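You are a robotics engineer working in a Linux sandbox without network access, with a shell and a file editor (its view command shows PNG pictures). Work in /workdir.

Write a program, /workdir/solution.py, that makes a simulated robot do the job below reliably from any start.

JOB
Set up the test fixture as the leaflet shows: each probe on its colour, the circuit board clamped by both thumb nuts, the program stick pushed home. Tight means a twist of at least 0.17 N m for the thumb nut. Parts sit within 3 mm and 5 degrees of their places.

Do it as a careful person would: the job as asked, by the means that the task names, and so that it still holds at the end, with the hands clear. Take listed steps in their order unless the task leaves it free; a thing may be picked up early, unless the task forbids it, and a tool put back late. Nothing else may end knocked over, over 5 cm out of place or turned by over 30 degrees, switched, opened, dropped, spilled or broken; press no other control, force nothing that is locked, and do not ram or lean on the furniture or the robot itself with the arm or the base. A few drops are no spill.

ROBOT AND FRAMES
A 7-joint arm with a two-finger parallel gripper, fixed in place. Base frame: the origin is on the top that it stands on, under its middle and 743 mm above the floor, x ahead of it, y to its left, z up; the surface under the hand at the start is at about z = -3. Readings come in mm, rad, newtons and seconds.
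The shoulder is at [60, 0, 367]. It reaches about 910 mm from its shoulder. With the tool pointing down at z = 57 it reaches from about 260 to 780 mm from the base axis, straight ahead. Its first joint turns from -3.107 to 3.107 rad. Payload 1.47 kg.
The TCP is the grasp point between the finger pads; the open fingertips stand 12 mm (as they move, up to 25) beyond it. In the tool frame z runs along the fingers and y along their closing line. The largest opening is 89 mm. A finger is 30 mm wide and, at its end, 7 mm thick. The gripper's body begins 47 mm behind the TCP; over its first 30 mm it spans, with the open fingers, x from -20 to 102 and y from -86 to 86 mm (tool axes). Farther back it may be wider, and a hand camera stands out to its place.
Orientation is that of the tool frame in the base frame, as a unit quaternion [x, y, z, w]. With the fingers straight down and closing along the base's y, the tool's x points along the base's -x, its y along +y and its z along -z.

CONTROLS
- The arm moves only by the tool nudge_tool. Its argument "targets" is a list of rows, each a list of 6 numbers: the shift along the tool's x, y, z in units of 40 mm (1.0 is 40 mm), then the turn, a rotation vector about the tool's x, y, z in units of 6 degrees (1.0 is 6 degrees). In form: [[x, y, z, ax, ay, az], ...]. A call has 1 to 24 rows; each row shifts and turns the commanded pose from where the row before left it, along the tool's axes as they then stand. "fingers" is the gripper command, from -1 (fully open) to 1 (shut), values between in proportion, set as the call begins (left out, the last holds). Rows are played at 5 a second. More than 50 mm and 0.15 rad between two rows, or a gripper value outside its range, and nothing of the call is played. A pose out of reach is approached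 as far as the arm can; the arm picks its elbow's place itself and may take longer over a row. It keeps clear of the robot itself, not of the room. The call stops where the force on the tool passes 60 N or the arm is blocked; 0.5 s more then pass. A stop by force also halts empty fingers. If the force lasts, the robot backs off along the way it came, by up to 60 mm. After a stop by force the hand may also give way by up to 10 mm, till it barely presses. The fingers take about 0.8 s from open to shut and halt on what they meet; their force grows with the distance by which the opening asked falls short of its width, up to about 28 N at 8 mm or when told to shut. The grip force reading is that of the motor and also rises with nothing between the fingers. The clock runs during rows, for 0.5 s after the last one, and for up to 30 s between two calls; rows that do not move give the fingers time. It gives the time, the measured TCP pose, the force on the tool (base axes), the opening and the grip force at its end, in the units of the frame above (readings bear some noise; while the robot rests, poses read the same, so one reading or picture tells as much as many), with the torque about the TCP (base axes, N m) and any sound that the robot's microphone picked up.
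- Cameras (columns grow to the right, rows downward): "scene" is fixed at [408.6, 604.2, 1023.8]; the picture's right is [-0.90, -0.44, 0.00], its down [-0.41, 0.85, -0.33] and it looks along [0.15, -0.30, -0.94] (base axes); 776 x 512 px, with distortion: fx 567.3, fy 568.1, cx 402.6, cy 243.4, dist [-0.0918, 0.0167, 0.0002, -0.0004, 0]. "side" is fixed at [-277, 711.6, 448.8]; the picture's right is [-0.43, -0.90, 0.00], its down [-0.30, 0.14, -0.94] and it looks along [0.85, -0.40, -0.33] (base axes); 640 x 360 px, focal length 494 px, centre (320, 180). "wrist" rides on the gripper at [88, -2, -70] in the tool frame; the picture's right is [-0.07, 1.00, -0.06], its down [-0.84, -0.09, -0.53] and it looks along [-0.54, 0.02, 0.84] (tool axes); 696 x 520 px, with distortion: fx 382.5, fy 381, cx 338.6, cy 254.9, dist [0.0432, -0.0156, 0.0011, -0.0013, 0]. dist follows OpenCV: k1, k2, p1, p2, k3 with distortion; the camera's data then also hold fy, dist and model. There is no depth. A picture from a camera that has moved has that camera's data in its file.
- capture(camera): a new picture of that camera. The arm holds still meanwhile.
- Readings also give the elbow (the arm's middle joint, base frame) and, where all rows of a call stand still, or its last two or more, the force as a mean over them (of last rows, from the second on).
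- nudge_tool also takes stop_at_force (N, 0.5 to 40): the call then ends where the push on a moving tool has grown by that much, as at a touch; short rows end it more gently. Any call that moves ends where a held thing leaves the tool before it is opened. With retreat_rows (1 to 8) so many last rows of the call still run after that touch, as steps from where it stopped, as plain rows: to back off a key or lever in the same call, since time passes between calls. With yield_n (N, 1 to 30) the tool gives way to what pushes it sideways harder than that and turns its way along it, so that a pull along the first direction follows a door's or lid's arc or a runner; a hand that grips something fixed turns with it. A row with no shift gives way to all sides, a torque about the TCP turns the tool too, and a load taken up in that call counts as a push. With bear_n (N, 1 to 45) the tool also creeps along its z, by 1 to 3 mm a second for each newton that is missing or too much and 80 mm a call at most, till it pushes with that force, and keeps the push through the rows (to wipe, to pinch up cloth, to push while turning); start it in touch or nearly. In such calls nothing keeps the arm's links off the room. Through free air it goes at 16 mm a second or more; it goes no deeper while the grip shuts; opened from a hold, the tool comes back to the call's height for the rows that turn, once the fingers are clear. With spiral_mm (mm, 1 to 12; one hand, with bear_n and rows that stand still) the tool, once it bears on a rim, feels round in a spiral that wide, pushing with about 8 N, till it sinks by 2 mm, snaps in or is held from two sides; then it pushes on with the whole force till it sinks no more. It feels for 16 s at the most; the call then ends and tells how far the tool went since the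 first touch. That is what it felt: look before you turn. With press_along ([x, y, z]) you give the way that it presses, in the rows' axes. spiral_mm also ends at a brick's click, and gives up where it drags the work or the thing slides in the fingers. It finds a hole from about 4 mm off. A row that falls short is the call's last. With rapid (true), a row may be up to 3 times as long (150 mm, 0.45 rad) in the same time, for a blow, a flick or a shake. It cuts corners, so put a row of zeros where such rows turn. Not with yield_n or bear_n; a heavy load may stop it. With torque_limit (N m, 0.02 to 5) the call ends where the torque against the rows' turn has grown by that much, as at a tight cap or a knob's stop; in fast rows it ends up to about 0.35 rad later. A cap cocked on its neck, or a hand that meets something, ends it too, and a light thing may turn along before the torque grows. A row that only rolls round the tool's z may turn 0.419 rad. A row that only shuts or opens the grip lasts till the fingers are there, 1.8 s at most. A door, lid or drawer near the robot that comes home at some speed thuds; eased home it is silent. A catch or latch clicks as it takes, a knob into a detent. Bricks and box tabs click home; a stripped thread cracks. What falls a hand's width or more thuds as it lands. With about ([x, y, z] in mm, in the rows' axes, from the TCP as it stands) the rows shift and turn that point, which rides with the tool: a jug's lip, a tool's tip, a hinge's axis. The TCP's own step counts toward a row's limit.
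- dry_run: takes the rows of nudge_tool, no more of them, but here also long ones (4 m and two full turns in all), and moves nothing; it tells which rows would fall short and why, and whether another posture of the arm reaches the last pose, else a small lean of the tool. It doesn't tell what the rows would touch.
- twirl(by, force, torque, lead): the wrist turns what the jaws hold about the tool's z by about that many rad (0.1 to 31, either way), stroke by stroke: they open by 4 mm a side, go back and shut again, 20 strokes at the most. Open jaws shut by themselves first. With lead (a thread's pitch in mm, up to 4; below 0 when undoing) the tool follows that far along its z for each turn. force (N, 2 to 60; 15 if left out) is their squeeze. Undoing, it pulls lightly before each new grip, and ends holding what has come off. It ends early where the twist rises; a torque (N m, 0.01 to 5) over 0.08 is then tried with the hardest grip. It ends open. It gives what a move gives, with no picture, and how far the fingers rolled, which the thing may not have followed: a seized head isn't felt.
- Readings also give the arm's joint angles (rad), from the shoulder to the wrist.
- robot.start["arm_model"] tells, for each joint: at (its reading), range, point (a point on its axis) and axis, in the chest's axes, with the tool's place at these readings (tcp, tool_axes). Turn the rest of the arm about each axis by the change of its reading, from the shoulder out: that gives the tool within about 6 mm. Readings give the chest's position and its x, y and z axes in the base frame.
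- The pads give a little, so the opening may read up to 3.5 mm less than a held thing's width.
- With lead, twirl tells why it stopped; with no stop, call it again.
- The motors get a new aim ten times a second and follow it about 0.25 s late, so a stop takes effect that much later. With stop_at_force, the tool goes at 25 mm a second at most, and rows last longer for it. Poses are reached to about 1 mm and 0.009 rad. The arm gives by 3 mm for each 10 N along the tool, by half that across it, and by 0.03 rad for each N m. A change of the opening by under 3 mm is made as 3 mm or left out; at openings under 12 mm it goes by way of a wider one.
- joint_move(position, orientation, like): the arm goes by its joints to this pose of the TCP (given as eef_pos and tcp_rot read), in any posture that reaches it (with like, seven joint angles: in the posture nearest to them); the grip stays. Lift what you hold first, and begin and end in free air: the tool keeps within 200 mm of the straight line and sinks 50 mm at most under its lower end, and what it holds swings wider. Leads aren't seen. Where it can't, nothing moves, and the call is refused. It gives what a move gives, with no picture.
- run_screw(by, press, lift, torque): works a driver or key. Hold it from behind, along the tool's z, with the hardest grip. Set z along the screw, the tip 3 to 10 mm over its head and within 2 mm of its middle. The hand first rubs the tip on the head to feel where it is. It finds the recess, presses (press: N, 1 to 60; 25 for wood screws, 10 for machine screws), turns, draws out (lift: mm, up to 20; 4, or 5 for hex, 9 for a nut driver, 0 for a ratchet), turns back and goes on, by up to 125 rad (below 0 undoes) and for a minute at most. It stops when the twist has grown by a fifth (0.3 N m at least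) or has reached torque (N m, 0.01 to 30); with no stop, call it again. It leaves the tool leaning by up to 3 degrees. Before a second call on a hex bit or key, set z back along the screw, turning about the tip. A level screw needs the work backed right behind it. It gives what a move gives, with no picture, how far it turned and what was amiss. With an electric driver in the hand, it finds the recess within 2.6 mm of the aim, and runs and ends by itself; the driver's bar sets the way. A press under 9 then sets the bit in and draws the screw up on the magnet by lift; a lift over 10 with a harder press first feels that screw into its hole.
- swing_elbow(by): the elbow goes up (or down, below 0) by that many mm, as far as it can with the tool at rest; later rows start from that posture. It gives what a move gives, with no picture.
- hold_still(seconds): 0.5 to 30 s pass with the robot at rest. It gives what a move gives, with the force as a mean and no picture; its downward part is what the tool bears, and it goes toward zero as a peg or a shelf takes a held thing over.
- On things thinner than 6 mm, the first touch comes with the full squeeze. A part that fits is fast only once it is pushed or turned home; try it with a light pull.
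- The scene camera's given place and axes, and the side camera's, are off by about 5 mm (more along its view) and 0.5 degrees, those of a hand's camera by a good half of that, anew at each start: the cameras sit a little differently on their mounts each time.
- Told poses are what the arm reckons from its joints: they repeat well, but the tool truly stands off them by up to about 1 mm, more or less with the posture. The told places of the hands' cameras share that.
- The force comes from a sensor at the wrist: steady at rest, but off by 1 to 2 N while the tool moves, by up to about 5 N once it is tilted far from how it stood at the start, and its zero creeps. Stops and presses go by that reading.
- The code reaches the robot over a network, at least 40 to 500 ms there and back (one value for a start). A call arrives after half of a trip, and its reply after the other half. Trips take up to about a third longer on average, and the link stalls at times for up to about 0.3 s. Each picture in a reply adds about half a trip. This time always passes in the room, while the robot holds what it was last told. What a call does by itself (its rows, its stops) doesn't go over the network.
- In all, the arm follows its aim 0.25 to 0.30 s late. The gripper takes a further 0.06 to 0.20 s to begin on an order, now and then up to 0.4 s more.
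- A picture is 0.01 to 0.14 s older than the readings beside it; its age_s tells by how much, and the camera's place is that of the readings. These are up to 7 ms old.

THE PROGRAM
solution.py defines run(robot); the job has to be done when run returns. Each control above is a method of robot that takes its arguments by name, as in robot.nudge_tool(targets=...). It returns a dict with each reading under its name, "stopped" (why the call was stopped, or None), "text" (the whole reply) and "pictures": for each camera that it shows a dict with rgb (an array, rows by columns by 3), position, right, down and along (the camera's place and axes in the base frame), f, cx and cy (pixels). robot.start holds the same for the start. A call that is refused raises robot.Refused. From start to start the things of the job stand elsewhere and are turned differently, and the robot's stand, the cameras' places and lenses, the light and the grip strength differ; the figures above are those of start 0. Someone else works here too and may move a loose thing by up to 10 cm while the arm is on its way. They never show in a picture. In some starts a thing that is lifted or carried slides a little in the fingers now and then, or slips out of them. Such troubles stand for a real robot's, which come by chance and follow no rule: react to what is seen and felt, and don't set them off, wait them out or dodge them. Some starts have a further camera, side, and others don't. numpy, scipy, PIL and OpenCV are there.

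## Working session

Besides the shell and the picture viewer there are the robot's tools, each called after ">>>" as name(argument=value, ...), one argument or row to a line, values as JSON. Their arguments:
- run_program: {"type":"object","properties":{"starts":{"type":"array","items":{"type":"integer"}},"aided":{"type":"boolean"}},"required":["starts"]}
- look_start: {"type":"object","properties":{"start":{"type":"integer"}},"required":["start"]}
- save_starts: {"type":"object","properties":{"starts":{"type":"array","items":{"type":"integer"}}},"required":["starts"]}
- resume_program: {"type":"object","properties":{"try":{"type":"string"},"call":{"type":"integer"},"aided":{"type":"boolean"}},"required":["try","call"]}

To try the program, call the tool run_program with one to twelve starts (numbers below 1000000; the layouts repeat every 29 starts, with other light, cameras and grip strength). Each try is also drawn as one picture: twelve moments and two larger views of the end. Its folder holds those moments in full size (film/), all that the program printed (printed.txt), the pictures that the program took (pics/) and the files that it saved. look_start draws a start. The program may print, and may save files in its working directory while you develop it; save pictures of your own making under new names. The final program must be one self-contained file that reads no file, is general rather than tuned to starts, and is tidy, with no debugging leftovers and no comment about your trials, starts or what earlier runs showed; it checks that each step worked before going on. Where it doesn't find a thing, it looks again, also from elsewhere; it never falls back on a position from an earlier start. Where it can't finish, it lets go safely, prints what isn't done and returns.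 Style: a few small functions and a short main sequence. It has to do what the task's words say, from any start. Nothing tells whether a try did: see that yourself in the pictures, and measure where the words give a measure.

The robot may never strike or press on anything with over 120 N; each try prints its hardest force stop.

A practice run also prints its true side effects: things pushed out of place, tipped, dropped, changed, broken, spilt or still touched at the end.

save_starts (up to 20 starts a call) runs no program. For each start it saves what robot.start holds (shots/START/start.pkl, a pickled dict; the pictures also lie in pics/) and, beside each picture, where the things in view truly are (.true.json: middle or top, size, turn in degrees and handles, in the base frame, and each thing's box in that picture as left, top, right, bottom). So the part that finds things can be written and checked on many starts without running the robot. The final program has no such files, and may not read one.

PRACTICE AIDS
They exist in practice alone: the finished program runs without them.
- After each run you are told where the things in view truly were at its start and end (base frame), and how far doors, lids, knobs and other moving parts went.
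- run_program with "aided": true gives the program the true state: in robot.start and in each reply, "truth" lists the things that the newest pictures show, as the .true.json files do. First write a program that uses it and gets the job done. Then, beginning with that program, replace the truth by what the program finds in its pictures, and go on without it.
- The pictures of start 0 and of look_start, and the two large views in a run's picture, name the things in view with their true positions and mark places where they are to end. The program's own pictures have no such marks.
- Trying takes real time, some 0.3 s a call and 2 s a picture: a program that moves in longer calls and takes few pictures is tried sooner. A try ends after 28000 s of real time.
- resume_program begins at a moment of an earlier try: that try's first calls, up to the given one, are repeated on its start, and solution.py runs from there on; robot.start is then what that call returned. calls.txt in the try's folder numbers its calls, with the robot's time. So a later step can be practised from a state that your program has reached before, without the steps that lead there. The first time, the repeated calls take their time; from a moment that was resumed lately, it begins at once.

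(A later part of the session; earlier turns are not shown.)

View /workdir/tmp/a.png

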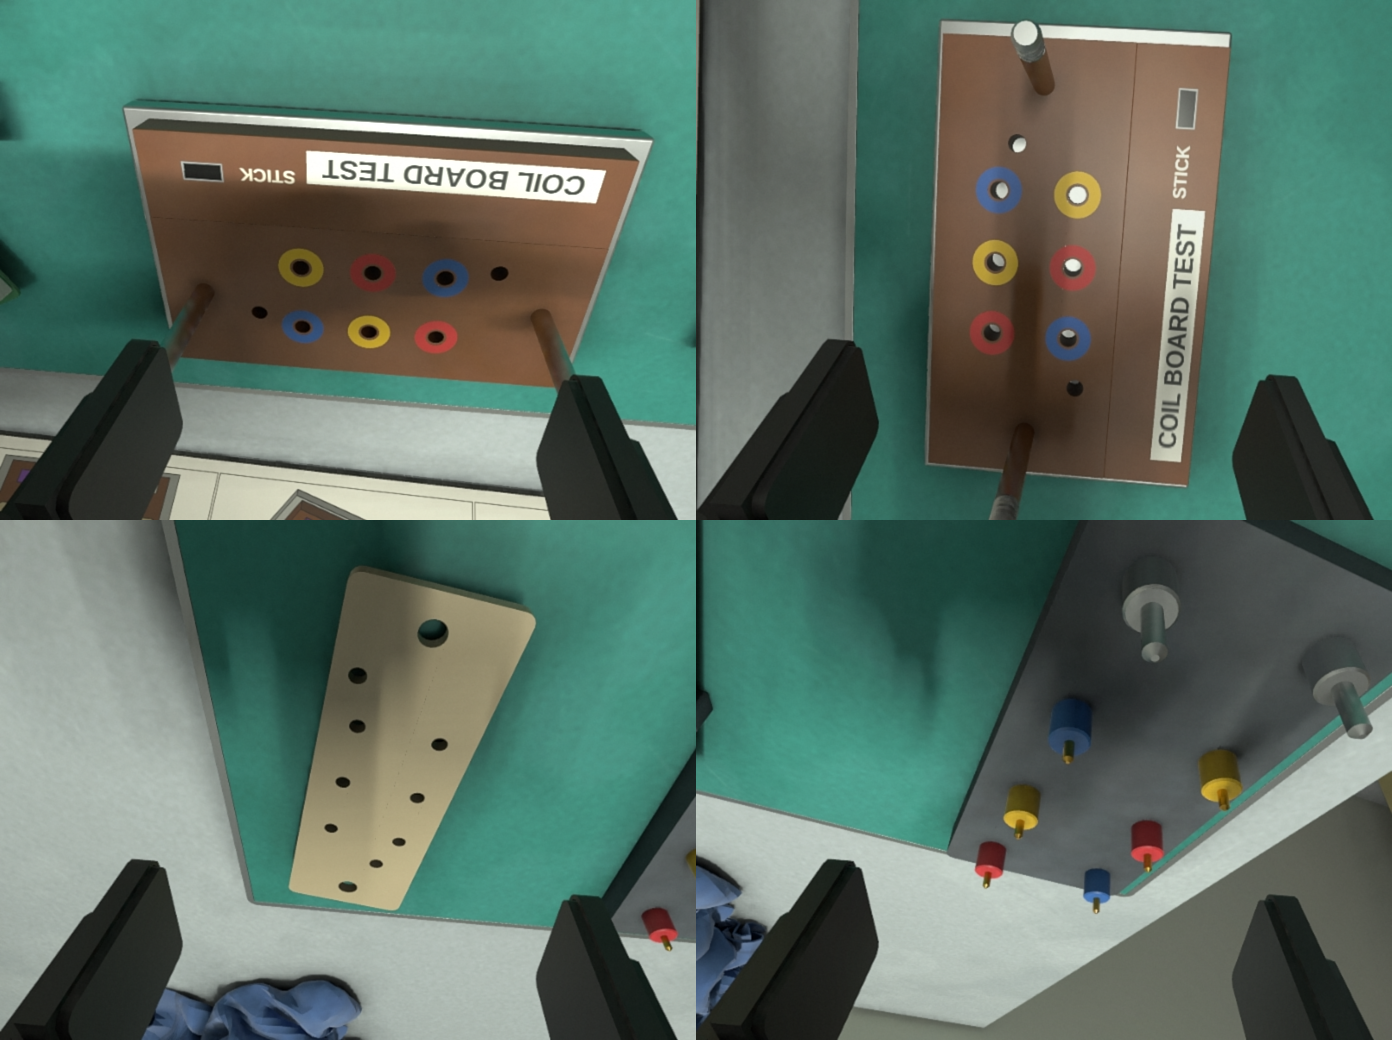

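View /workdir/tmp/b.png

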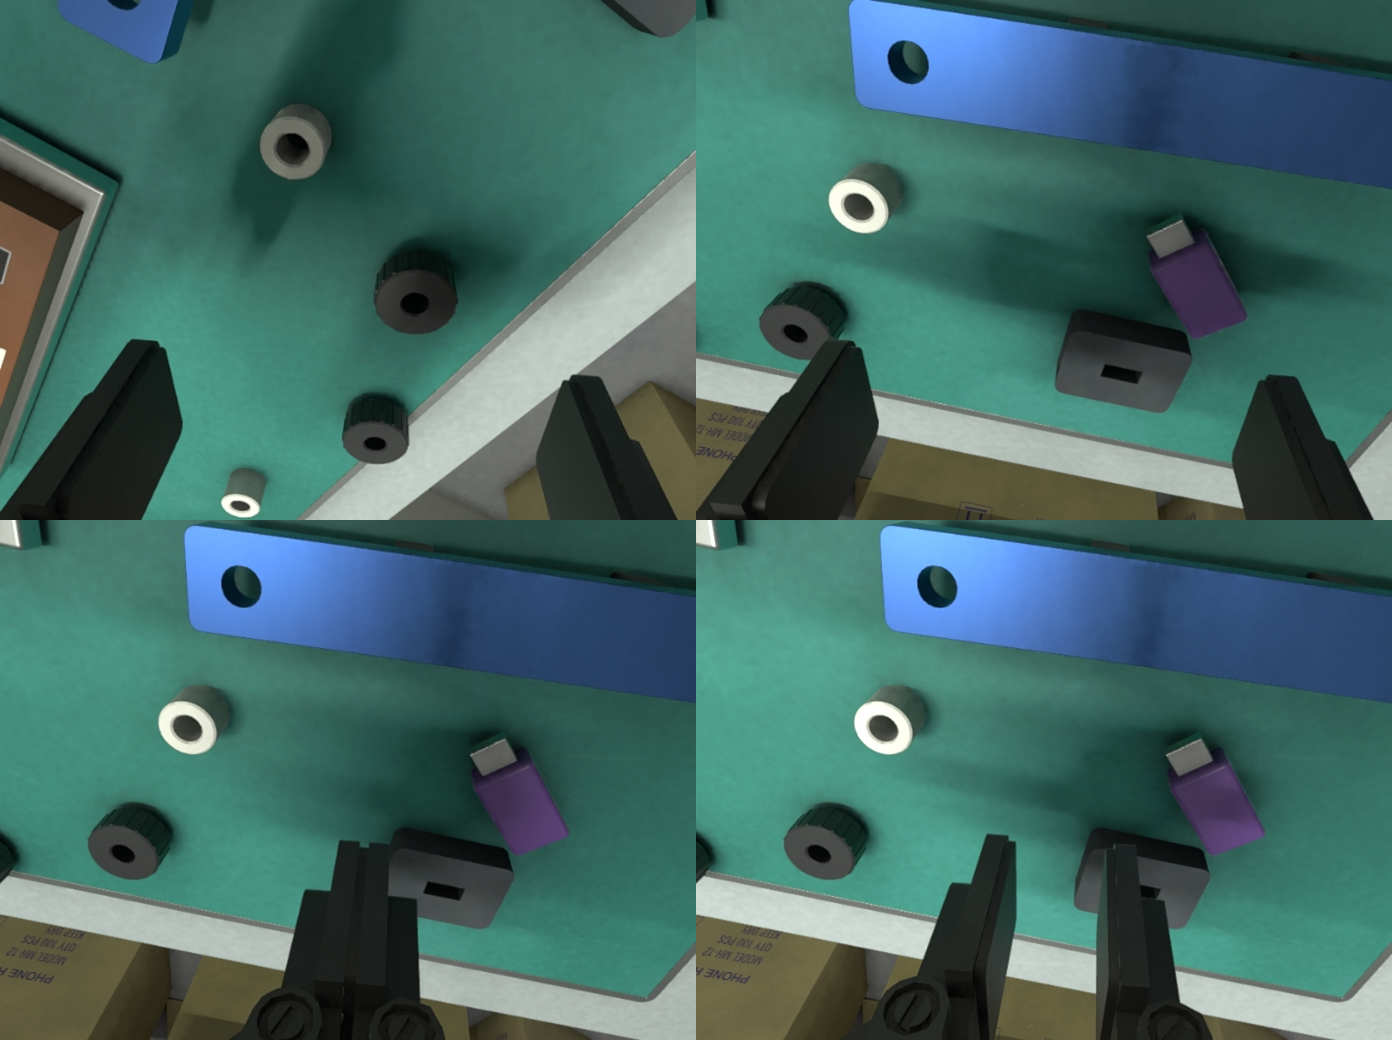

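```bash
cd /workdir; ls . dev runs tmp; python3 - <<'E'
import pickle, numpy as np
from scipy.spatial.transform import Rotation as Rot
np.set_printoptions(precision=3,suppress=True,linewidth=200)
for s in range(0,40,2):
    d=pickle.load(open(f'shots/{s}/start.pkl','rb'))
    R=Rot.from_quat(d['tcp_rot']).as_matrix(); w=d['pictures']['wrist']; sc=d['pictures']['scene']
    print(s,(R.T@(w['position']-d['eef_pos'])).round(1),R.T@w['along'],R.T@w['right'],w['f'],w['rgb'].shape[:2],sc['position'].round(),sc['f'],np.round(d['joint angles'],1))
E
```

```text
.:
dev
pics
runs
shots
solution.py
start0
tmp

dev:
base0.py
mont.py

runs:
003_start3

tmp:
a.png
b.png
sc0.png
sc12.png
sc16.png
sc4.png
sc8.png
scx.png
tab.py
tab2.py
0 [ 88.1  -1.4 -69. ] [-0.539  0.015  0.842] [-0.071  0.995 -0.063] 382.5 (520, 696) [ 409.  604. 1024.] 567.3 [ 1.6 -0.6 -1.2  2.3 -0.6  1.2 -2.4]
2 [ 95.2  -1.8 -67.6] [-0.518 -0.004  0.855] [-0.032  0.999 -0.014] 403.2 (520, 696) [ 22. 529. 844.] 627.7 [-0.5  0.1  0.   2.1 -0.   0.9  2.6]
4 [ 89.3   1.  -64.6] [-0.449  0.064  0.891] [-0.004  0.997 -0.073] 398.2 (520, 696) [ 532.  391. 1046.] 564.6 [ 1.   0.   0.1  2.2 -0.   0.9 -2. ]
6 [ 90.5  -2.4 -62.4] [-0.562 -0.013  0.827] [-0.033  0.999 -0.007] 421.8 (520, 696) [ 342.  450. 1034.] 571.0 [ 0.2  0.1  0.4  2.1 -0.   1.  -2.5]
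8 [ 91.   -1.8 -68.5] [-0.455  0.032  0.89 ] [0.092 0.996 0.012] 434.1 (520, 696) [522. 405. 961.] 516.7 [-1.   0.1  0.5  2.1 -0.   1.   2.6]
10 [ 95.6  -0.5 -68.5] [-0.492  0.045  0.87 ] [-0.066  0.994 -0.089] 380.8 (520, 696) [387. 403. 983.] 559.9 [-1.8 -0.9  1.2  2.2  0.9  1.4  2.2]
12 [ 86.4  -0.9 -66.6] [-0.586  0.032  0.809] [-0.049  0.996 -0.074] 459.9 (520, 696) [  36.  478. 1341.] 633.9 [ 0.5  0.   0.1  1.9 -0.   1.2 -2.5]
14 [ 93.6   5.2 -65.1] [-0.553 -0.052  0.832] [-0.088  0.996  0.003] 396.8 (520, 696) [ 596.  535. 1349.] 633.9 [-1.7 -0.9  1.3  2.3  0.9  1.3  2.2]
16 [ 85.4  -4.2 -63.3] [-0.455  0.018  0.89 ] [-0.03   0.999 -0.035] 408.5 (520, 696) [676. 379. 986.] 526.8 [ 1.3 -0.3 -0.9  2.3 -0.2  1.  -2.6]
18 [ 91.5   5.4 -65.9] [-0.575  0.002  0.818] [0.076 0.996 0.051] 429.0 (520, 696) [ 363.  373. 1021.] 551.6 [ 1.6 -0.6 -1.2  2.3 -0.6  1.2 -2.4]
20 [ 92.9  -1.  -67.7] [-0.5    0.05   0.865] [0.105 0.995 0.004] 435.1 (520, 696) [935. 759. 603.] 603.9 [-1.8 -0.9  1.2  2.2  0.9  1.5  2.2]
22 [ 84.6   3.4 -65.4] [-0.567  0.068  0.821] [ 0.018  0.997 -0.07 ] 431.8 (520, 696) [ 401.  646. 1327.] 633.9 [ 1.3 -0.1  0.1  2.1  0.   1.2 -1.8]
24 [ 92.9   2.2 -66.3] [-0.508 -0.066  0.859] [0.051 0.993 0.106] 363.5 (520, 696) [ 527. -614. 1005.] 523.0 [-1.6  0.2 -0.1  2.   0.   1.   1.5]
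26 [ 89.4  -2.9 -64.9] [-0.586  0.069  0.807] [ 0.055  0.997 -0.046] 435.7 (520, 696) [637. -85. 939.] 582.3 [ 0.3  0.1  0.3  2.1 -0.   1.  -2.5]
28 [ 89.6   4.2 -66. ] [-0.559 -0.065  0.826] [0.023 0.995 0.093] 386.3 (520, 696) [ 576.  317. 1038.] 537.0 [ 0.9 -0.3  0.1  2.3  0.   1.1 -2.2]
30 [ 84.7   2.5 -63.1] [-0.574 -0.04   0.818] [0.049 0.995 0.083] 351.7 (520, 696) [1057.  209.  892.] 543.7 [ 1.  -0.3  0.1  2.6  0.   0.9 -2. ]
32 [ 87.   -2.4 -68. ] [-0.578  0.06   0.814] [-0.049  0.993 -0.108] 418.1 (520, 696) [-80. 709. 683.] 633.9 [ 1.3 -0.4 -0.8  2.5 -0.4  0.9 -2.4]
34 [ 83.5   2.9 -63.2] [-0.561  0.043  0.827] [ 0.053  0.999 -0.016] 463.4 (520, 696) [ 218.  369. 1003.] 613.6 [ 1.3 -0.1  0.1  2.3  0.   0.9 -1.7]
36 [ 90.1   0.9 -62.7] [-0.576 -0.034  0.817] [0.016 0.998 0.052] 383.5 (520, 696) [-48. 592. 606.] 600.0 [ 0.4  0.1  0.2  2.1 -0.   1.  -2.5]
38 [ 87.6  -0.4 -64.3] [-0.589 -0.052  0.807] [-0.009  0.998  0.057] 458.2 (520, 696) [1261.  175.  622.] 620.9 [ 0.2  0.1  0.4  2.1 -0.   1.  -2.6]
```

```bash
cd /workdir; cat > dev/base0.py <<'E'
import numpy as np, pickle, time
from scipy.spatial.transform import Rotation as Rot
np.set_printoptions(precision=2,suppress=True,linewidth=200)
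def unit(v):
    v=np.asarray(v,float); return v/np.linalg.norm(v)
def frame(yaw,tilt=0.0):
    return Rot.from_euler('ZY',[yaw,-tilt],degrees=True).as_matrix()@np.diag([1.,-1,-1])
class Arm:
    def __init__(s,robot):
        s.r=robot; s.take(robot.start); s.shots=[]; s.quiet=False
    def take(s,o):
        s.o=o; s.p=np.array(o['eef_pos'],float); s.R=Rot.from_quat(o['tcp_rot']).as_matrix(); return o
    def rows(s,p,R,step=45,ang=0.14):
        rv=Rot.from_matrix(s.R.T@R).as_rotvec(); d=np.asarray(p,float)-s.p
        n=max(1,int(np.ceil(max(np.linalg.norm(d)/step,np.linalg.norm(rv)/ang))))
        return [[float(x) for x in list((s.R@Rot.from_rotvec(rv*i/n).as_matrix()).T@d/n/40)+list(np.degrees(rv/n)/6)] for i in range(n)]
    def go(s,p,R=None,step=45,**k):
        R=s.R if R is None else R
        for _ in range(3):
            rows=s.rows(p,R,step)
            o=s.take(s.r.nudge_tool(targets=rows[:24],**k))
            if len(rows)<=24 or o['stopped']: break
        if not s.quiet or np.linalg.norm(s.p-p)>3: print('go',np.round(p,1),'err',np.round(s.p-p,1),np.round(np.degrees(Rot.from_matrix(s.R@R.T).as_rotvec()),2),o['stopped'],o['joint angles'],o['wrist_force'],o['width'],o['clock'])
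        return o
    def snap(s,tag,cam='wrist'):
        o=s.r.capture(camera=cam); s.shots.append(dict(tag=tag,cam=cam,pic=o['pictures'][cam],p=s.p,R=s.R,w=s.o['width'],truth=o.get('truth')))
        return o
    def save(s): pickle.dump(s.shots,open('shots.pkl','wb'))
    def view(s,target,yaw,tilt,dist,tag='',**k):
        R=frame(yaw,tilt); c=np.asarray(target,float)-dist*R@unit([-.5,.02,.86])
        s.go(c-R@np.array([88,-2,-70.]),R,**k); s.take(s.r.hold_still(seconds=0.5)); s.snap(tag)
E
cat dev/base0.py > solution.py; cat >> solution.py <<'E'
def run(robot):
    a=Arm(robot)
    a.go(a.p+[0,0,60])
    o=a.take(robot.joint_move(position=[450,200,350],orientation=[float(x) for x in Rot.from_matrix(frame(20,20)).as_quat()],like=[0.4,0,0,2.2,0,0.9,0])); print(o['text'])
    T=np.array([480,140,120.]); R=frame(0,20)
    for i in range(5): a.go(T,R)
    for i in range(3):
        o=a.take(robot.nudge_tool(targets=[[0]*6])); print('zero',a.p,o['tcp_rot'])
    for i in range(8):
        o=a.take(robot.nudge_tool(targets=[[0,0.2/40,0,0,0,0]])); print('y.2',a.p,o['tcp_rot'])
    for i in range(8):
        o=a.take(robot.nudge_tool(targets=[[0,-0.2/40,0,0,0,0]])); print('y-.2',a.p,o['tcp_rot'])
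    for i in range(3):
        o=a.take(robot.hold_still(seconds=0.5)); c=robot.capture(camera='wrist'); print('hold',a.p,o['tcp_rot'],c['pictures']['wrist']['position'],c['pictures']['wrist']['along']*100,list(c))
    print(robot.dry_run(targets=a.rows([850,100,40],frame(0,0),200,1)))
    print(robot.dry_run(targets=a.rows([200,0,40],frame(0,0),200,1))['text'])
    print(robot.dry_run(targets=a.rows([400,0,40],frame(0,0),200,1))['text'])
    a.quiet=True
    F=[485,140,30]
    for yaw,tilt,d in [(0,30,250),(0,30,180),(0,0,200),(0,-20,230),(45,20,200),(90,30,200),(90,0,200),(90,-25,230),(135,20,200),(170,20,200),(60,45,220),(-45,25,220),(-90,35,240)]:
        a.view(F,yaw,tilt,d,'fix')
    a.go([550,150,150],frame(0,20))
    for yaw,tilt,d in [(-11,30,170),(30,20,170),(79,25,150),(79,-10,170)]: a.view([716,109,25],yaw,tilt,d,'plate')
    a.go([600,250,120],frame(0,20))
    for yaw,tilt,d in [(0,30,170),(0,0,170),(90,0,160),(90,-25,190),(170,-20,190)]: a.view([675,272,30],yaw,tilt,d,'rack')
    a.go([500,250,150],frame(90,0))
    for yaw,tilt,d in [(90,25,150),(90,-25,190),(0,-20,190),(0,20,150)]: a.view([356,266,18],yaw,tilt,d,'nut')
    for yaw,tilt,d in [(30,15,150),(60,-25,190),(130,-20,190)]: a.view([238,240,15],yaw,tilt,d,'stick')
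    for yaw,tilt,d in [(94,-30,220),(94,15,170),(4,-25,240)]: a.view([259,183,22],yaw,tilt,d,'bridge')
    for yaw,tilt,d in [(27,-20,200),(27,10,160),(117,20,160),(117,-20,200)]: a.view([262,104,24],yaw,tilt,d,'board')
    a.go([480,250,100],frame(30,0))
    for f in (-1,-.5,0,.4,.7,1):
        a.take(robot.nudge_tool(targets=[[0]*6],fingers=f)); a.snap('finger')
    a.go([300,400,300],frame(60,0))
    for yaw in (155,65,-25):
        a.go([60,551,230],frame(yaw,0))
        for f in (-1,0.7):
            a.take(robot.nudge_tool(targets=[[0]*6],fingers=f)); a.snap('hand','side')
    a.save()
E
cat shots/3/pics/000_side.json
```

```text
{"position": [-171.2, 762.1, 468.6], "right": [-0.5872, -0.8094, 0.0], "down": [-0.3078, 0.2233, -0.9249], "along": [0.7486, -0.5431, -0.3803], "f": 494.5, "cx": 320.0, "cy": 180.0, "age_s": 0.062}
```

```bash
cd /workdir; sed -i 's/for yaw in (155,65,-25):/for yaw in (144,54,-36):/; s/\[60,551,230\]/[188,501,190]/' solution.py
```

```text
(no output)
```

>>> run_program(
  starts=[3],
  aided=true,
)

```text
start 3: the program ran to its end; ended at 185 s after 175 calls; force stops 0; side effects: none; picture: runs/004_start3/film.png
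truly, at the start (base frame, mm): red probe middle [743.0, 297.0, 27.0], turned -14.0 degrees; yellow probe middle [697.0, 297.0, 27.0], turned -7.0 degrees; blue probe middle [697.0, 247.0, 27.0], turned -91.0 degrees; blue probe middle [789.0, 297.0, 27.0], turned 55.0 degrees; red probe middle [789.0, 247.0, 27.0], turned -150.0 degrees; yellow probe middle [743.0, 247.0, 27.0], turned 9.0 degrees; locating pin middle [651.0, 297.0, 31.0], turned -57.0 degrees; locating pin middle [651.0, 247.0, 31.0], turned 132.0 degrees; spacer sleeve middle [511.0, 298.0, 16.0], turned -135.0 degrees; spacer sleeve middle [344.0, 237.0, 16.0], turned 92.0 degrees; carrier plate middle [716.0, 109.0, 24.0], turned -11.0 degrees; circuit board middle [262.0, 104.0, 28.0], turned -153.0 degrees; clamp bridge middle [259.0, 183.0, 22.0], turned 4.0 degrees; thumb nut middle [433.0, 322.0, 17.0], turned 60.0 degrees; thumb nut middle [367.0, 294.0, 17.0], turned 146.0 degrees; program stick middle [238.0, 240.0, 15.0], turned -136.0 degrees
truly, at the end (base frame, mm): red probe middle [743.0, 297.0, 27.0], turned -14.0 degrees; yellow probe middle [697.0, 297.0, 27.0], turned -7.0 degrees; blue probe middle [697.0, 247.0, 27.0], turned -91.0 degrees; blue probe middle [789.0, 297.0, 27.0], turned 55.0 degrees; red probe middle [789.0, 247.0, 27.0], turned -150.0 degrees; yellow probe middle [743.0, 247.0, 27.0], turned 9.0 degrees; locating pin middle [651.0, 297.0, 31.0], turned -57.0 degrees; locating pin middle [651.0, 247.0, 31.0], turned 132.0 degrees; spacer sleeve middle [511.0, 298.0, 16.0], turned -135.0 degrees; spacer sleeve middle [391.0, 261.0, 16.0], turned 91.0 degrees; carrier plate middle [716.0, 109.0, 24.0], turned -11.0 degrees; circuit board middle [262.0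, 104.0, 28.0], turned -153.0 degrees; clamp bridge middle [259.0, 183.0, 22.0], turned 4.0 degrees; thumb nut middle [433.0, 322.0, 17.0], turned 60.0 degrees; thumb nut middle [367.0, 294.0, 17.0], turned 146.0 degrees; program stick middle [238.0, 240.0, 15.0], turned -136.0 degrees
0, 31.0], 'yaw': -14.0, 'tilt': 0, 'foot_top_z': [11.0, 42.0]}, {'name': 'yellow probe', 'centre': [697.0, 297.0, 27.0], 'size': [12.0, 12.0, 31.0], 'yaw': -7.0, 'tilt': 0, 'foot_top_z': [11.0, 42.0]}, {'name': 'blue probe', 'centre': [697.0, 247.0, 27.0], 'size': [12.0, 12.0, 31.0], 'yaw': -91.0, 'tilt': 0, 'foot_top_z': [11.0, 42.0]}, {'name': 'blue probe', 'centre': [789.0, 297.0, 27.0], 'size': [12.0, 12.0, 31.0], 'yaw': 55.0, 'tilt': 0, 'foot_top_z': [11.0, 42.0]}, {'name': 'red probe', 'centre': [789.0, 247.0, 27.0], 'size': [12.0, 12.0, 31.0], 'yaw': -150.0, 'tilt': 0, 'foot_top_z': [11.0, 42.0]}, {'name': 'yellow probe', 'centre': [743.0, 247.0, 27.0], 'size': [12.0, 12.0, 31.0], 'yaw': 9.0, 'tilt': 0, 'foot_top_z': [11.0, 42.0]}, {'name': 'locating pin', 'centre': [651.0, 297.0, 31.0], 'size': [12.0, 12.0, 39.0], 'yaw': -57.0, 'tilt': 0, 'foot_top_z': [11.0, 50.0]}, {'name': 'locating pin', 'centre': [651.0, 247.0, 31.0], 'size': [12.0, 12.0, 39.0], 'yaw': 132.0, 'tilt': 0, 'foot_top_z': [11.0, 50.0]}, {'name': 'spacer sleeve', 'centre': [511.0, 298.0, 16.0], 'size': [18.0, 18.0, 14.0], 'yaw': -135.0, 'tilt': 0, 'foot_top_z': [9.0, 23.0]}, {'name': 'spacer sleeve', 'centre': [344.0, 237.0, 16.0], 'size': [18.0, 18.0, 14.0], 'yaw': 92.0, 'tilt': 0, 'foot_top_z': [9.0, 23.0]}, {'name': 'carrier plate', 'centre': [716.0, 109.0, 24.0], 'size': [162.0, 56.0, 5.0], 'yaw': -11.0, 'tilt': 0, 'foot_top_z': [21.0, 26.0]}, {'name': 'circuit board', 'centre': [262.0, 104.0, 28.0], 'size': [112.0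, 52.0, 13.0], 'yaw': -153.0, 'tilt': 0, 'foot_top_z': [21.0, 34.0]}, {'name': 'clamp bridge', 'centre': [259.0, 183.0, 22.0], 'size': [162.0, 24.0, 26.0], 'yaw': 4.0, 'tilt': 0, 'foot_top_z': [9.0, 35.0]}, {'name': 'thumb nut', 'centre': [433.0, 322.0, 17.0], 'size': [26.0, 26.0, 15.0], 'yaw': 60.0, 'tilt': 0, 'foot_top_z': [9.0, 24.0]}, {'name': 'thumb nut', 'centre': [367.0, 294.0, 17.0], 'size': [26.0, 26.0, 15.0], 'yaw': 146.0, 'tilt': 0, 'foot_top_z': [9.0, 24.0]}, {'name': 'program stick', 'centre': [238.0, 240.0, 15.0], 'size': [20.0, 12.0, 43.0], 'yaw': -136.0, 'tilt': 90, 'foot_top_z': [9.0, 21.0]}], 'pictures': {}}
every row is in reach
every row is in reach
go [555.  142.6 141.6] err [-10.8  -0.2  -2.1] [ 0.07 -3.32 -0.25] None [0.504, 1.426, -1.072, 0.695, -2.082, -1.667, 3.042] [-0.2, -0.2, 0.2] 88.8 36.4
go [673.2 318.6 112.2] err [  0.  -15.   -3.4] [ 6.37  0.24 -0.05] None [0.689, 1.431, -0.651, 0.442, 0.367, 1.501, -1.107] [-0.4, -0.6, 0.9] 88.8 96.5
```

```bash
cd /workdir; cut -c1-260 runs/004_start3/printed.txt; python3 - <<'E'
import pickle
from PIL import Image
S=pickle.load(open('runs/004_start3/shots.pkl','rb'))
print([(i,s['tag']) for i,s in enumerate(S)])
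for i,s in enumerate(S):
    t=[t['centre'] for t in s['truth'] if t['name']=='spacer sleeve']
    if i<28: print(i,t,end='; ')
H=[s for s in S if s['tag']=='hand']
W=Image.new('RGB',(3*500,2*620))
for k,s in enumerate(H): W.paste(Image.fromarray(s['pic']['rgb']).crop((195,0,445,310)).resize((500,620),Image.LANCZOS),((k//2)*500,(k%2)*620))
W.save('tmp/a.png')
E
```

```text
go [221.8 312.5 418.8] err [ 0.  -0.3 -0.1] [ 0.11  0.   -0.11] None [0.956, -0.438, 0.11, 2.197, 0.047, 1.379, -2.096] [-0.1, -0.3, -0.2] 88.8 1.0
clock: 4.3
eef_pos: [450.3, 199.8, 349.6]
tcp_rot: [0.97, 0.17, 0.169, -0.031]
wrist_force: [0.1, 0.2, 0.1]
moment: [-0.03, 0.02, -0.01]
width: 88.8
grasp_force: 0.1
joint angles: [0.492, -0.351, -0.002, 2.443, -0.075, 0.707, 0.192]
elbow: [15.0, -23.9, 660.0]
chest position: [-0.1, 0.1, 367.1]
chest axes: [[1.0, 0.0, 0.0], [0.0, 1.0, 0.0], [0.0, 0.0, 1.0]]
go [480. 140. 120.] err [1.6 0.5 0.5] [-0.29 -0.28  0.3 ] None [0.41, 0.265, -0.195, 2.519, -1.009, 0.035, 1.227] [-0.1, -0.8, -0.4] 88.8 6.1
go [480. 140. 120.] err [-1.  -1.1  0.2] [ 0.13 -0.04 -0.09] None [0.405, 0.262, -0.197, 2.527, -1.005, 0.028, 1.229] [0.2, 0.2, 0.0] 88.8 6.9
go [480. 140. 120.] err [-0.3  0.3  0.3] [ 0.13 -0.04 -0.09] None [0.405, 0.264, -0.192, 2.524, -1.0, 0.03, 1.227] [0.5, 0.0, 0.1] 88.8 7.7
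go [480. 140. 120.] err [ 0.8  0.4 -0.8] [ 0.13 -0.04 -0.09] None [0.408, 0.271, -0.195, 2.52, -1.004, 0.028, 1.23] [0.0, 0.0, 0.0] 88.8 8.5
go [480. 140. 120.] err [-0.9  0.3 -0.3] [ 0.13 -0.04 -0.09] None [0.41, 0.265, -0.199, 2.525, -1.007, 0.028, 1.234] [0.3, -0.1, 0.1] 88.8 9.3
zero [479.3 140.3 119.8] [0.985, -0.001, 0.174, -0.001]
zero [479.2 140.3 119.8] [0.985, -0.001, 0.174, -0.001]
zero [479.2 140.3 119.8] [0.985, -0.001, 0.174, -0.001]
y.2 [479.3 139.  120.6] [0.985, -0.001, 0.174, -0.001]
y.2 [479.4 139.1 120.7] [0.985, -0.001, 0.174, -0.001]
y.2 [479.4 139.1 120.7] [0.985, -0.001, 0.174, -0.001]
y.2 [479.4 139.1 120.7] [0.985, -0.001, 0.174, -0.001]
y.2 [479.4 139.1 120.7] [0.985, -0.001, 0.174, -0.001]
y.2 [479.6 138.  120.7] [0.985, -0.001, 0.174, -0.001]
y.2 [479.5 138.1 120.7] [0.985, -0.001, 0.174, -0.001]
y.2 [479.5 138.1 120.7] [0.985, -0.001, 0.174, -0.001]
y-.2 [479.5 138.1 120.7] [0.985, -0.001, 0.174, -0.001]
y-.2 [479.5 138.1 120.7] [0.985, -0.001, 0.174, -0.001]
y-.2 [479.5 138.1 120.7] [0.985, -0.001, 0.174, -0.001]
y-.2 [479.4 139.2 120.6] [0.985, -0.001, 0.174, -0.001]
y-.2 [479.4 139.1 120.6] [0.985, -0.001, 0.174, -0.001]
y-.2 [479.4 139.1 120.6] [0.985, -0.001, 0.174, -0.001]
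y-.2 [479.4 139.1 120.6] [0.985, -0.001, 0.174, -0.001]
y-.2 [479.4 139.1 120.6] [0.985, -0.001, 0.174, -0.001]
hold [479.4 139.1 120.6] [0.985, -0.001, 0.174, -0.001] [541.9 137.2 210.8] [-18.9    4.89 -98.08] ['stopped', 'text', 'taken', 'truth', 'pictures']
hold [479.4 139.1 120.6] [0.985, -0.001, 0.174, -0.001] [541.9 137.2 210.8] [-18.9    4.89 -98.08] ['stopped', 'text', 'taken', 'truth', 'pictures']
hold [479.4 139.1 120.6] [0.985, -0.001, 0.174, -0.001] [542.  137.2 210.8] [-18.89   4.89 -98.08] ['stopped', 'text', 'taken', 'truth', 'pictures']
{'stopped': None, 'text': 'would fall short: row 2 (row 2: the arm is stretched; short by 66.0 mm and 0.07 rad; no clear posture reaches the last pose from here)', 'would fall short': 'row 2 (row 2: the arm is stretched; short by 66.0 mm and 0.07 rad; no clear
every row is in reach
every row is in reach
go [555.  142.6 141.6] err [-10.8  -0.2  -2.1] [ 0.07 -3.32 -0.25] None [0.504, 1.426, -1.072, 0.695, -2.082, -1.667, 3.042] [-0.2, -0.2, 0.2] 88.8 36.4
go [673.2 318.6 112.2] err [  0.  -15.   -3.4] [ 6.37  0.24 -0.05] None [0.689, 1.431, -0.651, 0.442, 0.367, 1.501, -1.107] [-0.4, -0.6, 0.9] 88.8 96.5
[(0, 'fix'), (1, 'fix'), (2, 'fix'), (3, 'fix'), (4, 'fix'), (5, 'fix'), (6, 'fix'), (7, 'fix'), (8, 'fix'), (9, 'fix'), (10, 'fix'), (11, 'fix'), (12, 'fix'), (13, 'plate'), (14, 'plate'), (15, 'plate'), (16, 'plate'), (17, 'rack'), (18, 'rack'), (19, 'rack'), (20, 'rack'), (21, 'rack'), (22, 'nut'), (23, 'nut'), (24, 'nut'), (25, 'nut'), (26, 'stick'), (27, 'stick'), (28, 'stick'), (29, 'bridge'), (30, 'bridge'), (31, 'bridge'), (32, 'board'), (33, 'board'), (34, 'board'), (35, 'board'), (36, 'finger'), (37, 'finger'), (38, 'finger'), (39, 'finger'), (40, 'finger'), (41, 'finger'), (42, 'hand'), (43, 'hand'), (44, 'hand'),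 (45, 'hand'), (46, 'hand'), (47, 'hand')]
0 [[511.0, 298.0, 16.0], [344.0, 237.0, 16.0]]; 1 [[511.0, 298.0, 16.0], [344.0, 237.0, 16.0]]; 2 [[511.0, 298.0, 16.0], [344.0, 237.0, 16.0]]; 3 [[511.0, 298.0, 16.0], [344.0, 237.0, 16.0]]; 4 [[511.0, 298.0, 16.0], [344.0, 237.0, 16.0]]; 5 [[511.0, 298.0, 16.0], [344.0, 237.0, 16.0]]; 6 [[511.0, 298.0, 16.0], [344.0, 237.0, 16.0]]; 7 [[511.0, 298.0, 16.0], [344.0, 237.0, 16.0]]; 8 [[511.0, 298.0, 16.0], [344.0, 237.0, 16.0]]; 9 [[511.0, 298.0, 16.0], [344.0, 237.0, 16.0]]; 10 [[511.0, 298.0, 16.0], [344.0, 237.0, 16.0]]; 11 [[511.0, 298.0, 16.0], [344.0, 237.0, 16.0]]; 12 [[511.0, 298.0, 16.0], [344.0, 237.0, 16.0]]; 13 [[511.0, 298.0, 16.0], [344.0, 237.0, 16.0]]; 14 [[511.0, 298.0, 16.0], [344.0, 237.0, 16.0]]; 15 [[511.0, 298.0, 16.0], [344.0, 237.0, 16.0]]; 16 [[511.0, 298.0, 16.0], [344.0, 237.0, 16.0]]; 17 [[511.0, 298.0, 16.0], [344.0, 237.0, 16.0]]; 18 [[511.0, 298.0, 16.0], [344.0, 237.0, 16.0]]; 19 [[511.0, 298.0, 16.0], [344.0, 237.0, 16.0]]; 20 [[511.0, 298.0, 16.0], [344.0, 237.0, 16.0]]; 21 [[511.0, 298.0, 16.0], [344.0, 237.0, 16.0]]; 22 [[511.0, 298.0, 16.0], [391.0, 261.0, 16.0]]; 23 [[511.0, 298.0, 16.0], [391.0, 261.0, 16.0]]; 24 [[511.0, 298.0, 16.0], [391.0, 261.0, 16.0]]; 25 [[511.0, 298.0, 16.0], [391.0, 261.0, 16.0]]; 26 [[511.0, 298.0, 16.0], [391.0, 261.0, 16.0]]; 27 [[511.0, 298.0, 16.0], [391.0, 261.0, 16.0]]; 
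```

View /workdir/tmp/a.png

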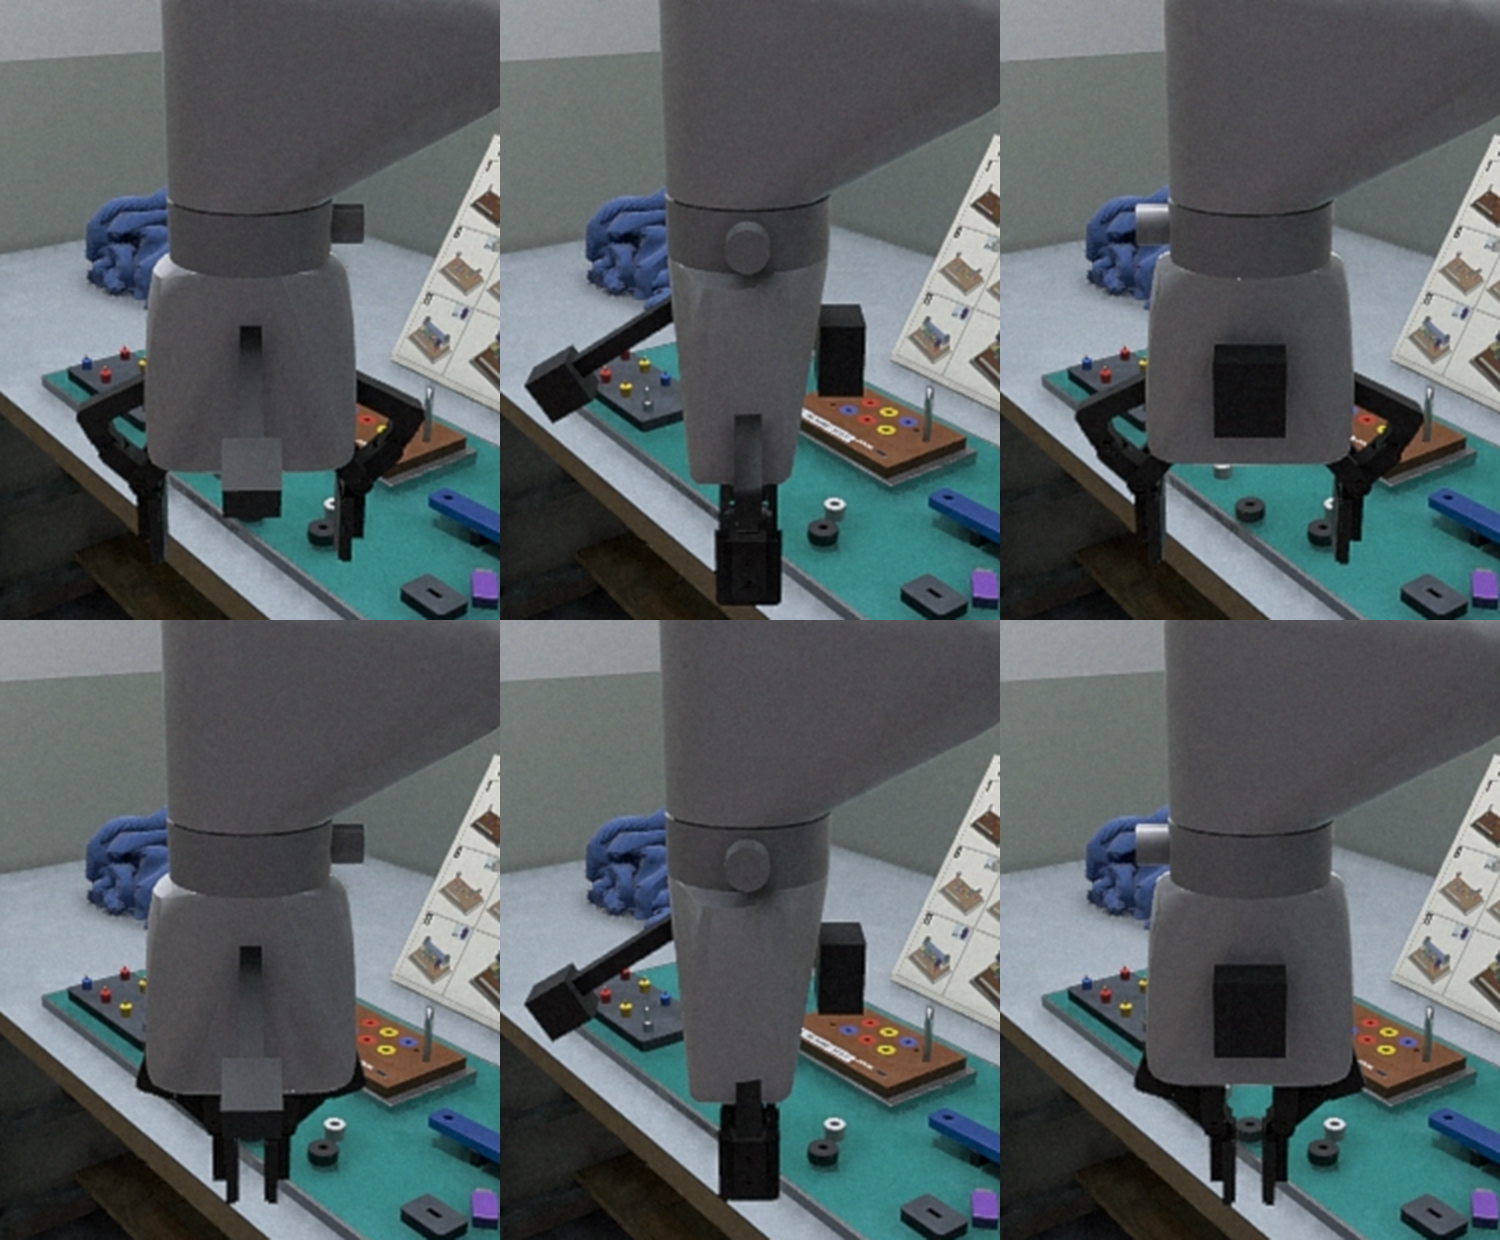

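```bash
cd /workdir; cat > dev/meas.py <<'E'
import pickle, numpy as np, cv2
from scipy.spatial.transform import Rotation as Rot
from scipy.optimize import least_squares
from scipy.ndimage import map_coordinates
np.set_printoptions(precision=2,suppress=True,linewidth=200)
S=pickle.load(open('runs/004_start3/shots.pkl','rb'))
def campose(s,h):
    p=s['pic']; R=Rot.from_matrix(np.c_[p['right'],p['down'],p['along']]).as_matrix()
    return R@Rot.from_rotvec(h[3:]/1000).as_matrix(), p['position']+R@h[:3]
def proj(s,X,h):
    R,c=campose(s,h); p=s['pic']; Y=(X-c)@R; x=Y[...,0]/Y[...,2]; y=Y[...,1]/Y[...,2]
    k1,k2,p1,p2,k3=p.get('dist',[0]*5); r2=x*x+y*y; g=1+k1*r2+k2*r2*r2
    return np.stack([p['f']*(x*g+2*p1*x*y+p2*(r2+2*x*x))+p['cx']-OFF,p.get('fy',p['f'])*(y*g+p1*(r2+2*y*y)+2*p2*x*y)+p['cy']-OFF],-1)
OFF=0.0
def ortho(s,h,c,yaw,w,hh,k):
    u,v=np.meshgrid((np.arange(int(w*k))+.5)/k-w/2,hh/2-(np.arange(int(hh*k))+.5)/k)
    a=np.radians(yaw); X=np.stack([c[0]+u*np.cos(a)-v*np.sin(a),c[1]+u*np.sin(a)+v*np.cos(a),0*u+c[2]],-1)
    q=proj(s,X,h).astype(np.float32); return cv2.remap(s['pic']['rgb'],q[...,0],q[...,1],cv2.INTER_CUBIC)
A=np.linspace(0,2*np.pi,40,endpoint=False); C=np.c_[np.cos(A),np.sin(A),0*A]
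def circ_edges(s,h,c,r,rng,shift=True):
    img=s['pic']['rgb'].astype(np.float32)
    q=proj(s,c+r*C,h); t=np.roll(q,-1,0)-np.roll(q,1,0); n=np.c_[t[:,1],-t[:,0]]; n/=np.linalg.norm(n,axis=1)[:,None]
    def g(Q):
        f=lambda Z: np.stack([map_coordinates(img[...,k],[Z[...,1],Z[...,0]],order=1) for k in range(3)],-1)
        return np.linalg.norm(f(Q+n)-f(Q-n),axis=-1)
    if shift:
        D=np.array([(a,b) for a in range(-shift,shift+1) for b in range(-shift,shift+1)])
        sc=np.sqrt(g(q+D[:,None])).mean(1); q=q+D[sc.argmax()]
    o=np.arange(-rng,rng+.01,.25); G=g(q+o[:,None,None]*n); W=np.maximum(G-.6*G.max(0),0)+1e-9
    return q+((W*o[:,None]).sum(0)/W.sum(0))[:,None]*n,n,G.max(0)
if __name__=='__main__':
  for OFF in (0,0.5):
    h=np.zeros(6); F=[s for s in S if s['tag']=='fix']
    im=ortho(F[1],h,[485,140,30],180,220,160,4); cv2.imwrite('tmp/a.png',im[...,::-1])
    hs=cv2.cvtColor(im,cv2.COLOR_RGB2HSV).astype(int)
    P=[]
    for m in [(abs(hs[...,0]-24)<6)&(hs[...,1]>110),(abs(hs[...,0]-112)<10)&(hs[...,1]>80),((hs[...,0]>172)|(hs[...,0]<4))&(hs[...,1]>125)]:
        n,l,st,ce=cv2.connectedComponentsWithStats(m.astype(np.uint8))
        for i in range(1,n):
            if st[i,4]>1500: P.append([485-(ce[i,0]/4-110),140-(80-ce[i,1]/4),30])
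    P=np.array(P); r=9.0
    for it in range(4):
        E=[[circ_edges(s,h,c,r,3 if it<2 else 2,14 if it==0 else 0) for c in P] for s in F]
        def res(x):
            return np.concatenate([((proj(s,c+x[6]*C,x[:6])-e[0])*e[1]).sum(1) for s,es in zip(F,E) for c,e in zip(x[7:].reshape(-1,3),es)])
        o=least_squares(res,np.r_[h,r,P.ravel()],loss='cauchy',f_scale=0.7); h=o.x[:6]; r=o.x[6]; P=o.x[7:].reshape(-1,3)
        print(h,r,np.median(abs(o.fun)),np.median(abs(o.fun.reshape(len(F),-1)),axis=1))
    print(P,P.mean(0))
    np.save(f'tmp/h3_{OFF}.npy',h)
E
python3 dev/meas.py
```

```text
[ 0.75  0.75 -2.95 -5.65  4.15 -1.93] 8.831642332518758 0.23321048165040792 [0.43 0.12 0.27 0.32 0.75 0.52 0.1  0.08 0.1  0.19 0.4  0.43 0.24]
[ 0.75  0.76 -2.92 -5.6   4.14 -1.64] 8.829401895772865 0.23115747068967057 [0.44 0.12 0.27 0.31 0.75 0.51 0.1  0.08 0.1  0.19 0.41 0.43 0.24]
[ 0.75  0.76 -2.92 -5.6   4.15 -1.68] 8.829615640780471 0.23220279863170412 [0.44 0.12 0.27 0.31 0.75 0.51 0.1  0.08 0.1  0.19 0.41 0.43 0.24]
[ 0.75  0.76 -2.92 -5.6   4.15 -1.67] 8.829697868301388 0.2324504213005687 [0.44 0.12 0.27 0.31 0.75 0.51 0.1  0.08 0.1  0.19 0.41 0.43 0.24]
[[484.48 109.68  33.27]
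 [456.59 139.66  33.27]
 [456.54 109.74  33.26]
 [512.46 139.55  33.28]
 [512.42 109.64  33.32]
 [484.52 139.6   33.28]] [484.5  124.64  33.28]
[ 0.74  0.75 -2.96 -4.61  3.13 -1.65] 8.830851956726969 0.23522404013224563 [0.44 0.12 0.27 0.31 0.74 0.52 0.11 0.08 0.1  0.19 0.4  0.44 0.24]
[ 0.75  0.76 -2.96 -4.57  3.12 -1.44] 8.829854350922156 0.2325346262345555 [0.44 0.12 0.26 0.3  0.75 0.52 0.1  0.08 0.1  0.19 0.4  0.44 0.24]
[ 0.75  0.76 -2.96 -4.56  3.13 -1.47] 8.830141285329379 0.23249973007241806 [0.44 0.12 0.26 0.3  0.75 0.52 0.1  0.08 0.1  0.19 0.4  0.44 0.24]
[ 0.75  0.76 -2.96 -4.56  3.13 -1.45] 8.830238265858082 0.23275830246870088 [0.44 0.12 0.26 0.3  0.75 0.52 0.1  0.08 0.1  0.19 0.4  0.44 0.24]
[[484.47 109.68  33.27]
 [456.58 139.67  33.27]
 [456.53 109.74  33.26]
 [512.46 139.55  33.28]
 [512.42 109.63  33.32]
 [484.52 139.6   33.28]] [484.5  124.64  33.28]
```

```bash
cd /workdir; cat > dev/m2.py <<'E'
import sys; sys.path.insert(0,'dev')
from meas import *
h=np.load('tmp/h3_0.npy')
def grid(im,w,hh,k,step=10):
    im=np.ascontiguousarray(im)
    for u in range(-int(w/2)//step*step,int(w/2),step):
        x=int((u+w/2)*k)
        for v in range(-int(hh/2)//step*step,int(hh/2),step):
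            y=int((hh/2-v)*k); cv2.circle(im,(x,y),1,(255,0,255),-1)
        cv2.putText(im,str(u),(x-10,10),0,.35,(255,255,0))
    for v in range(-int(hh/2)//step*step,int(hh/2),step): cv2.putText(im,str(v),(0,int((hh/2-v)*k)+4),0,.35,(255,255,0))
    return im
def circle(ids,c,r,shift=8):
    x=np.r_[c,r].astype(float)
    for it in range(4):
        E=[circ_edges(S[i],h,x[:3],x[3],2.5 if it<2 else 1.5,shift if it==0 else 0) for i in ids]
        o=least_squares(lambda x:np.concatenate([((proj(S[i],x[:3]+x[3]*C,h)-e[0])*e[1]).sum(1) for i,e in zip(ids,E)]),x,loss='cauchy',f_scale=.5); x=o.x
    return x
if __name__=='__main__':
    ims=[grid(ortho(S[1],h,[484.5,124.64+10,33.28],180,220,140,5),220,140,5),grid(ortho(S[15],h,[716,109,26],-11,220,70,5),220,70,5),grid(ortho(S[34],h,[262,104,23],-153,220,70,5),220,70,5)]
    cv2.imwrite('tmp/a.png',np.vstack(ims)[...,::-1])
    cv2.imwrite('tmp/b.png',np.vstack([np.hstack([S[i]['pic']['rgb'] for i in r]) for r in [(7,29),(35,27)]])[...,::-1])
E
python3 dev/m2.py
```

```text
(no output)
```

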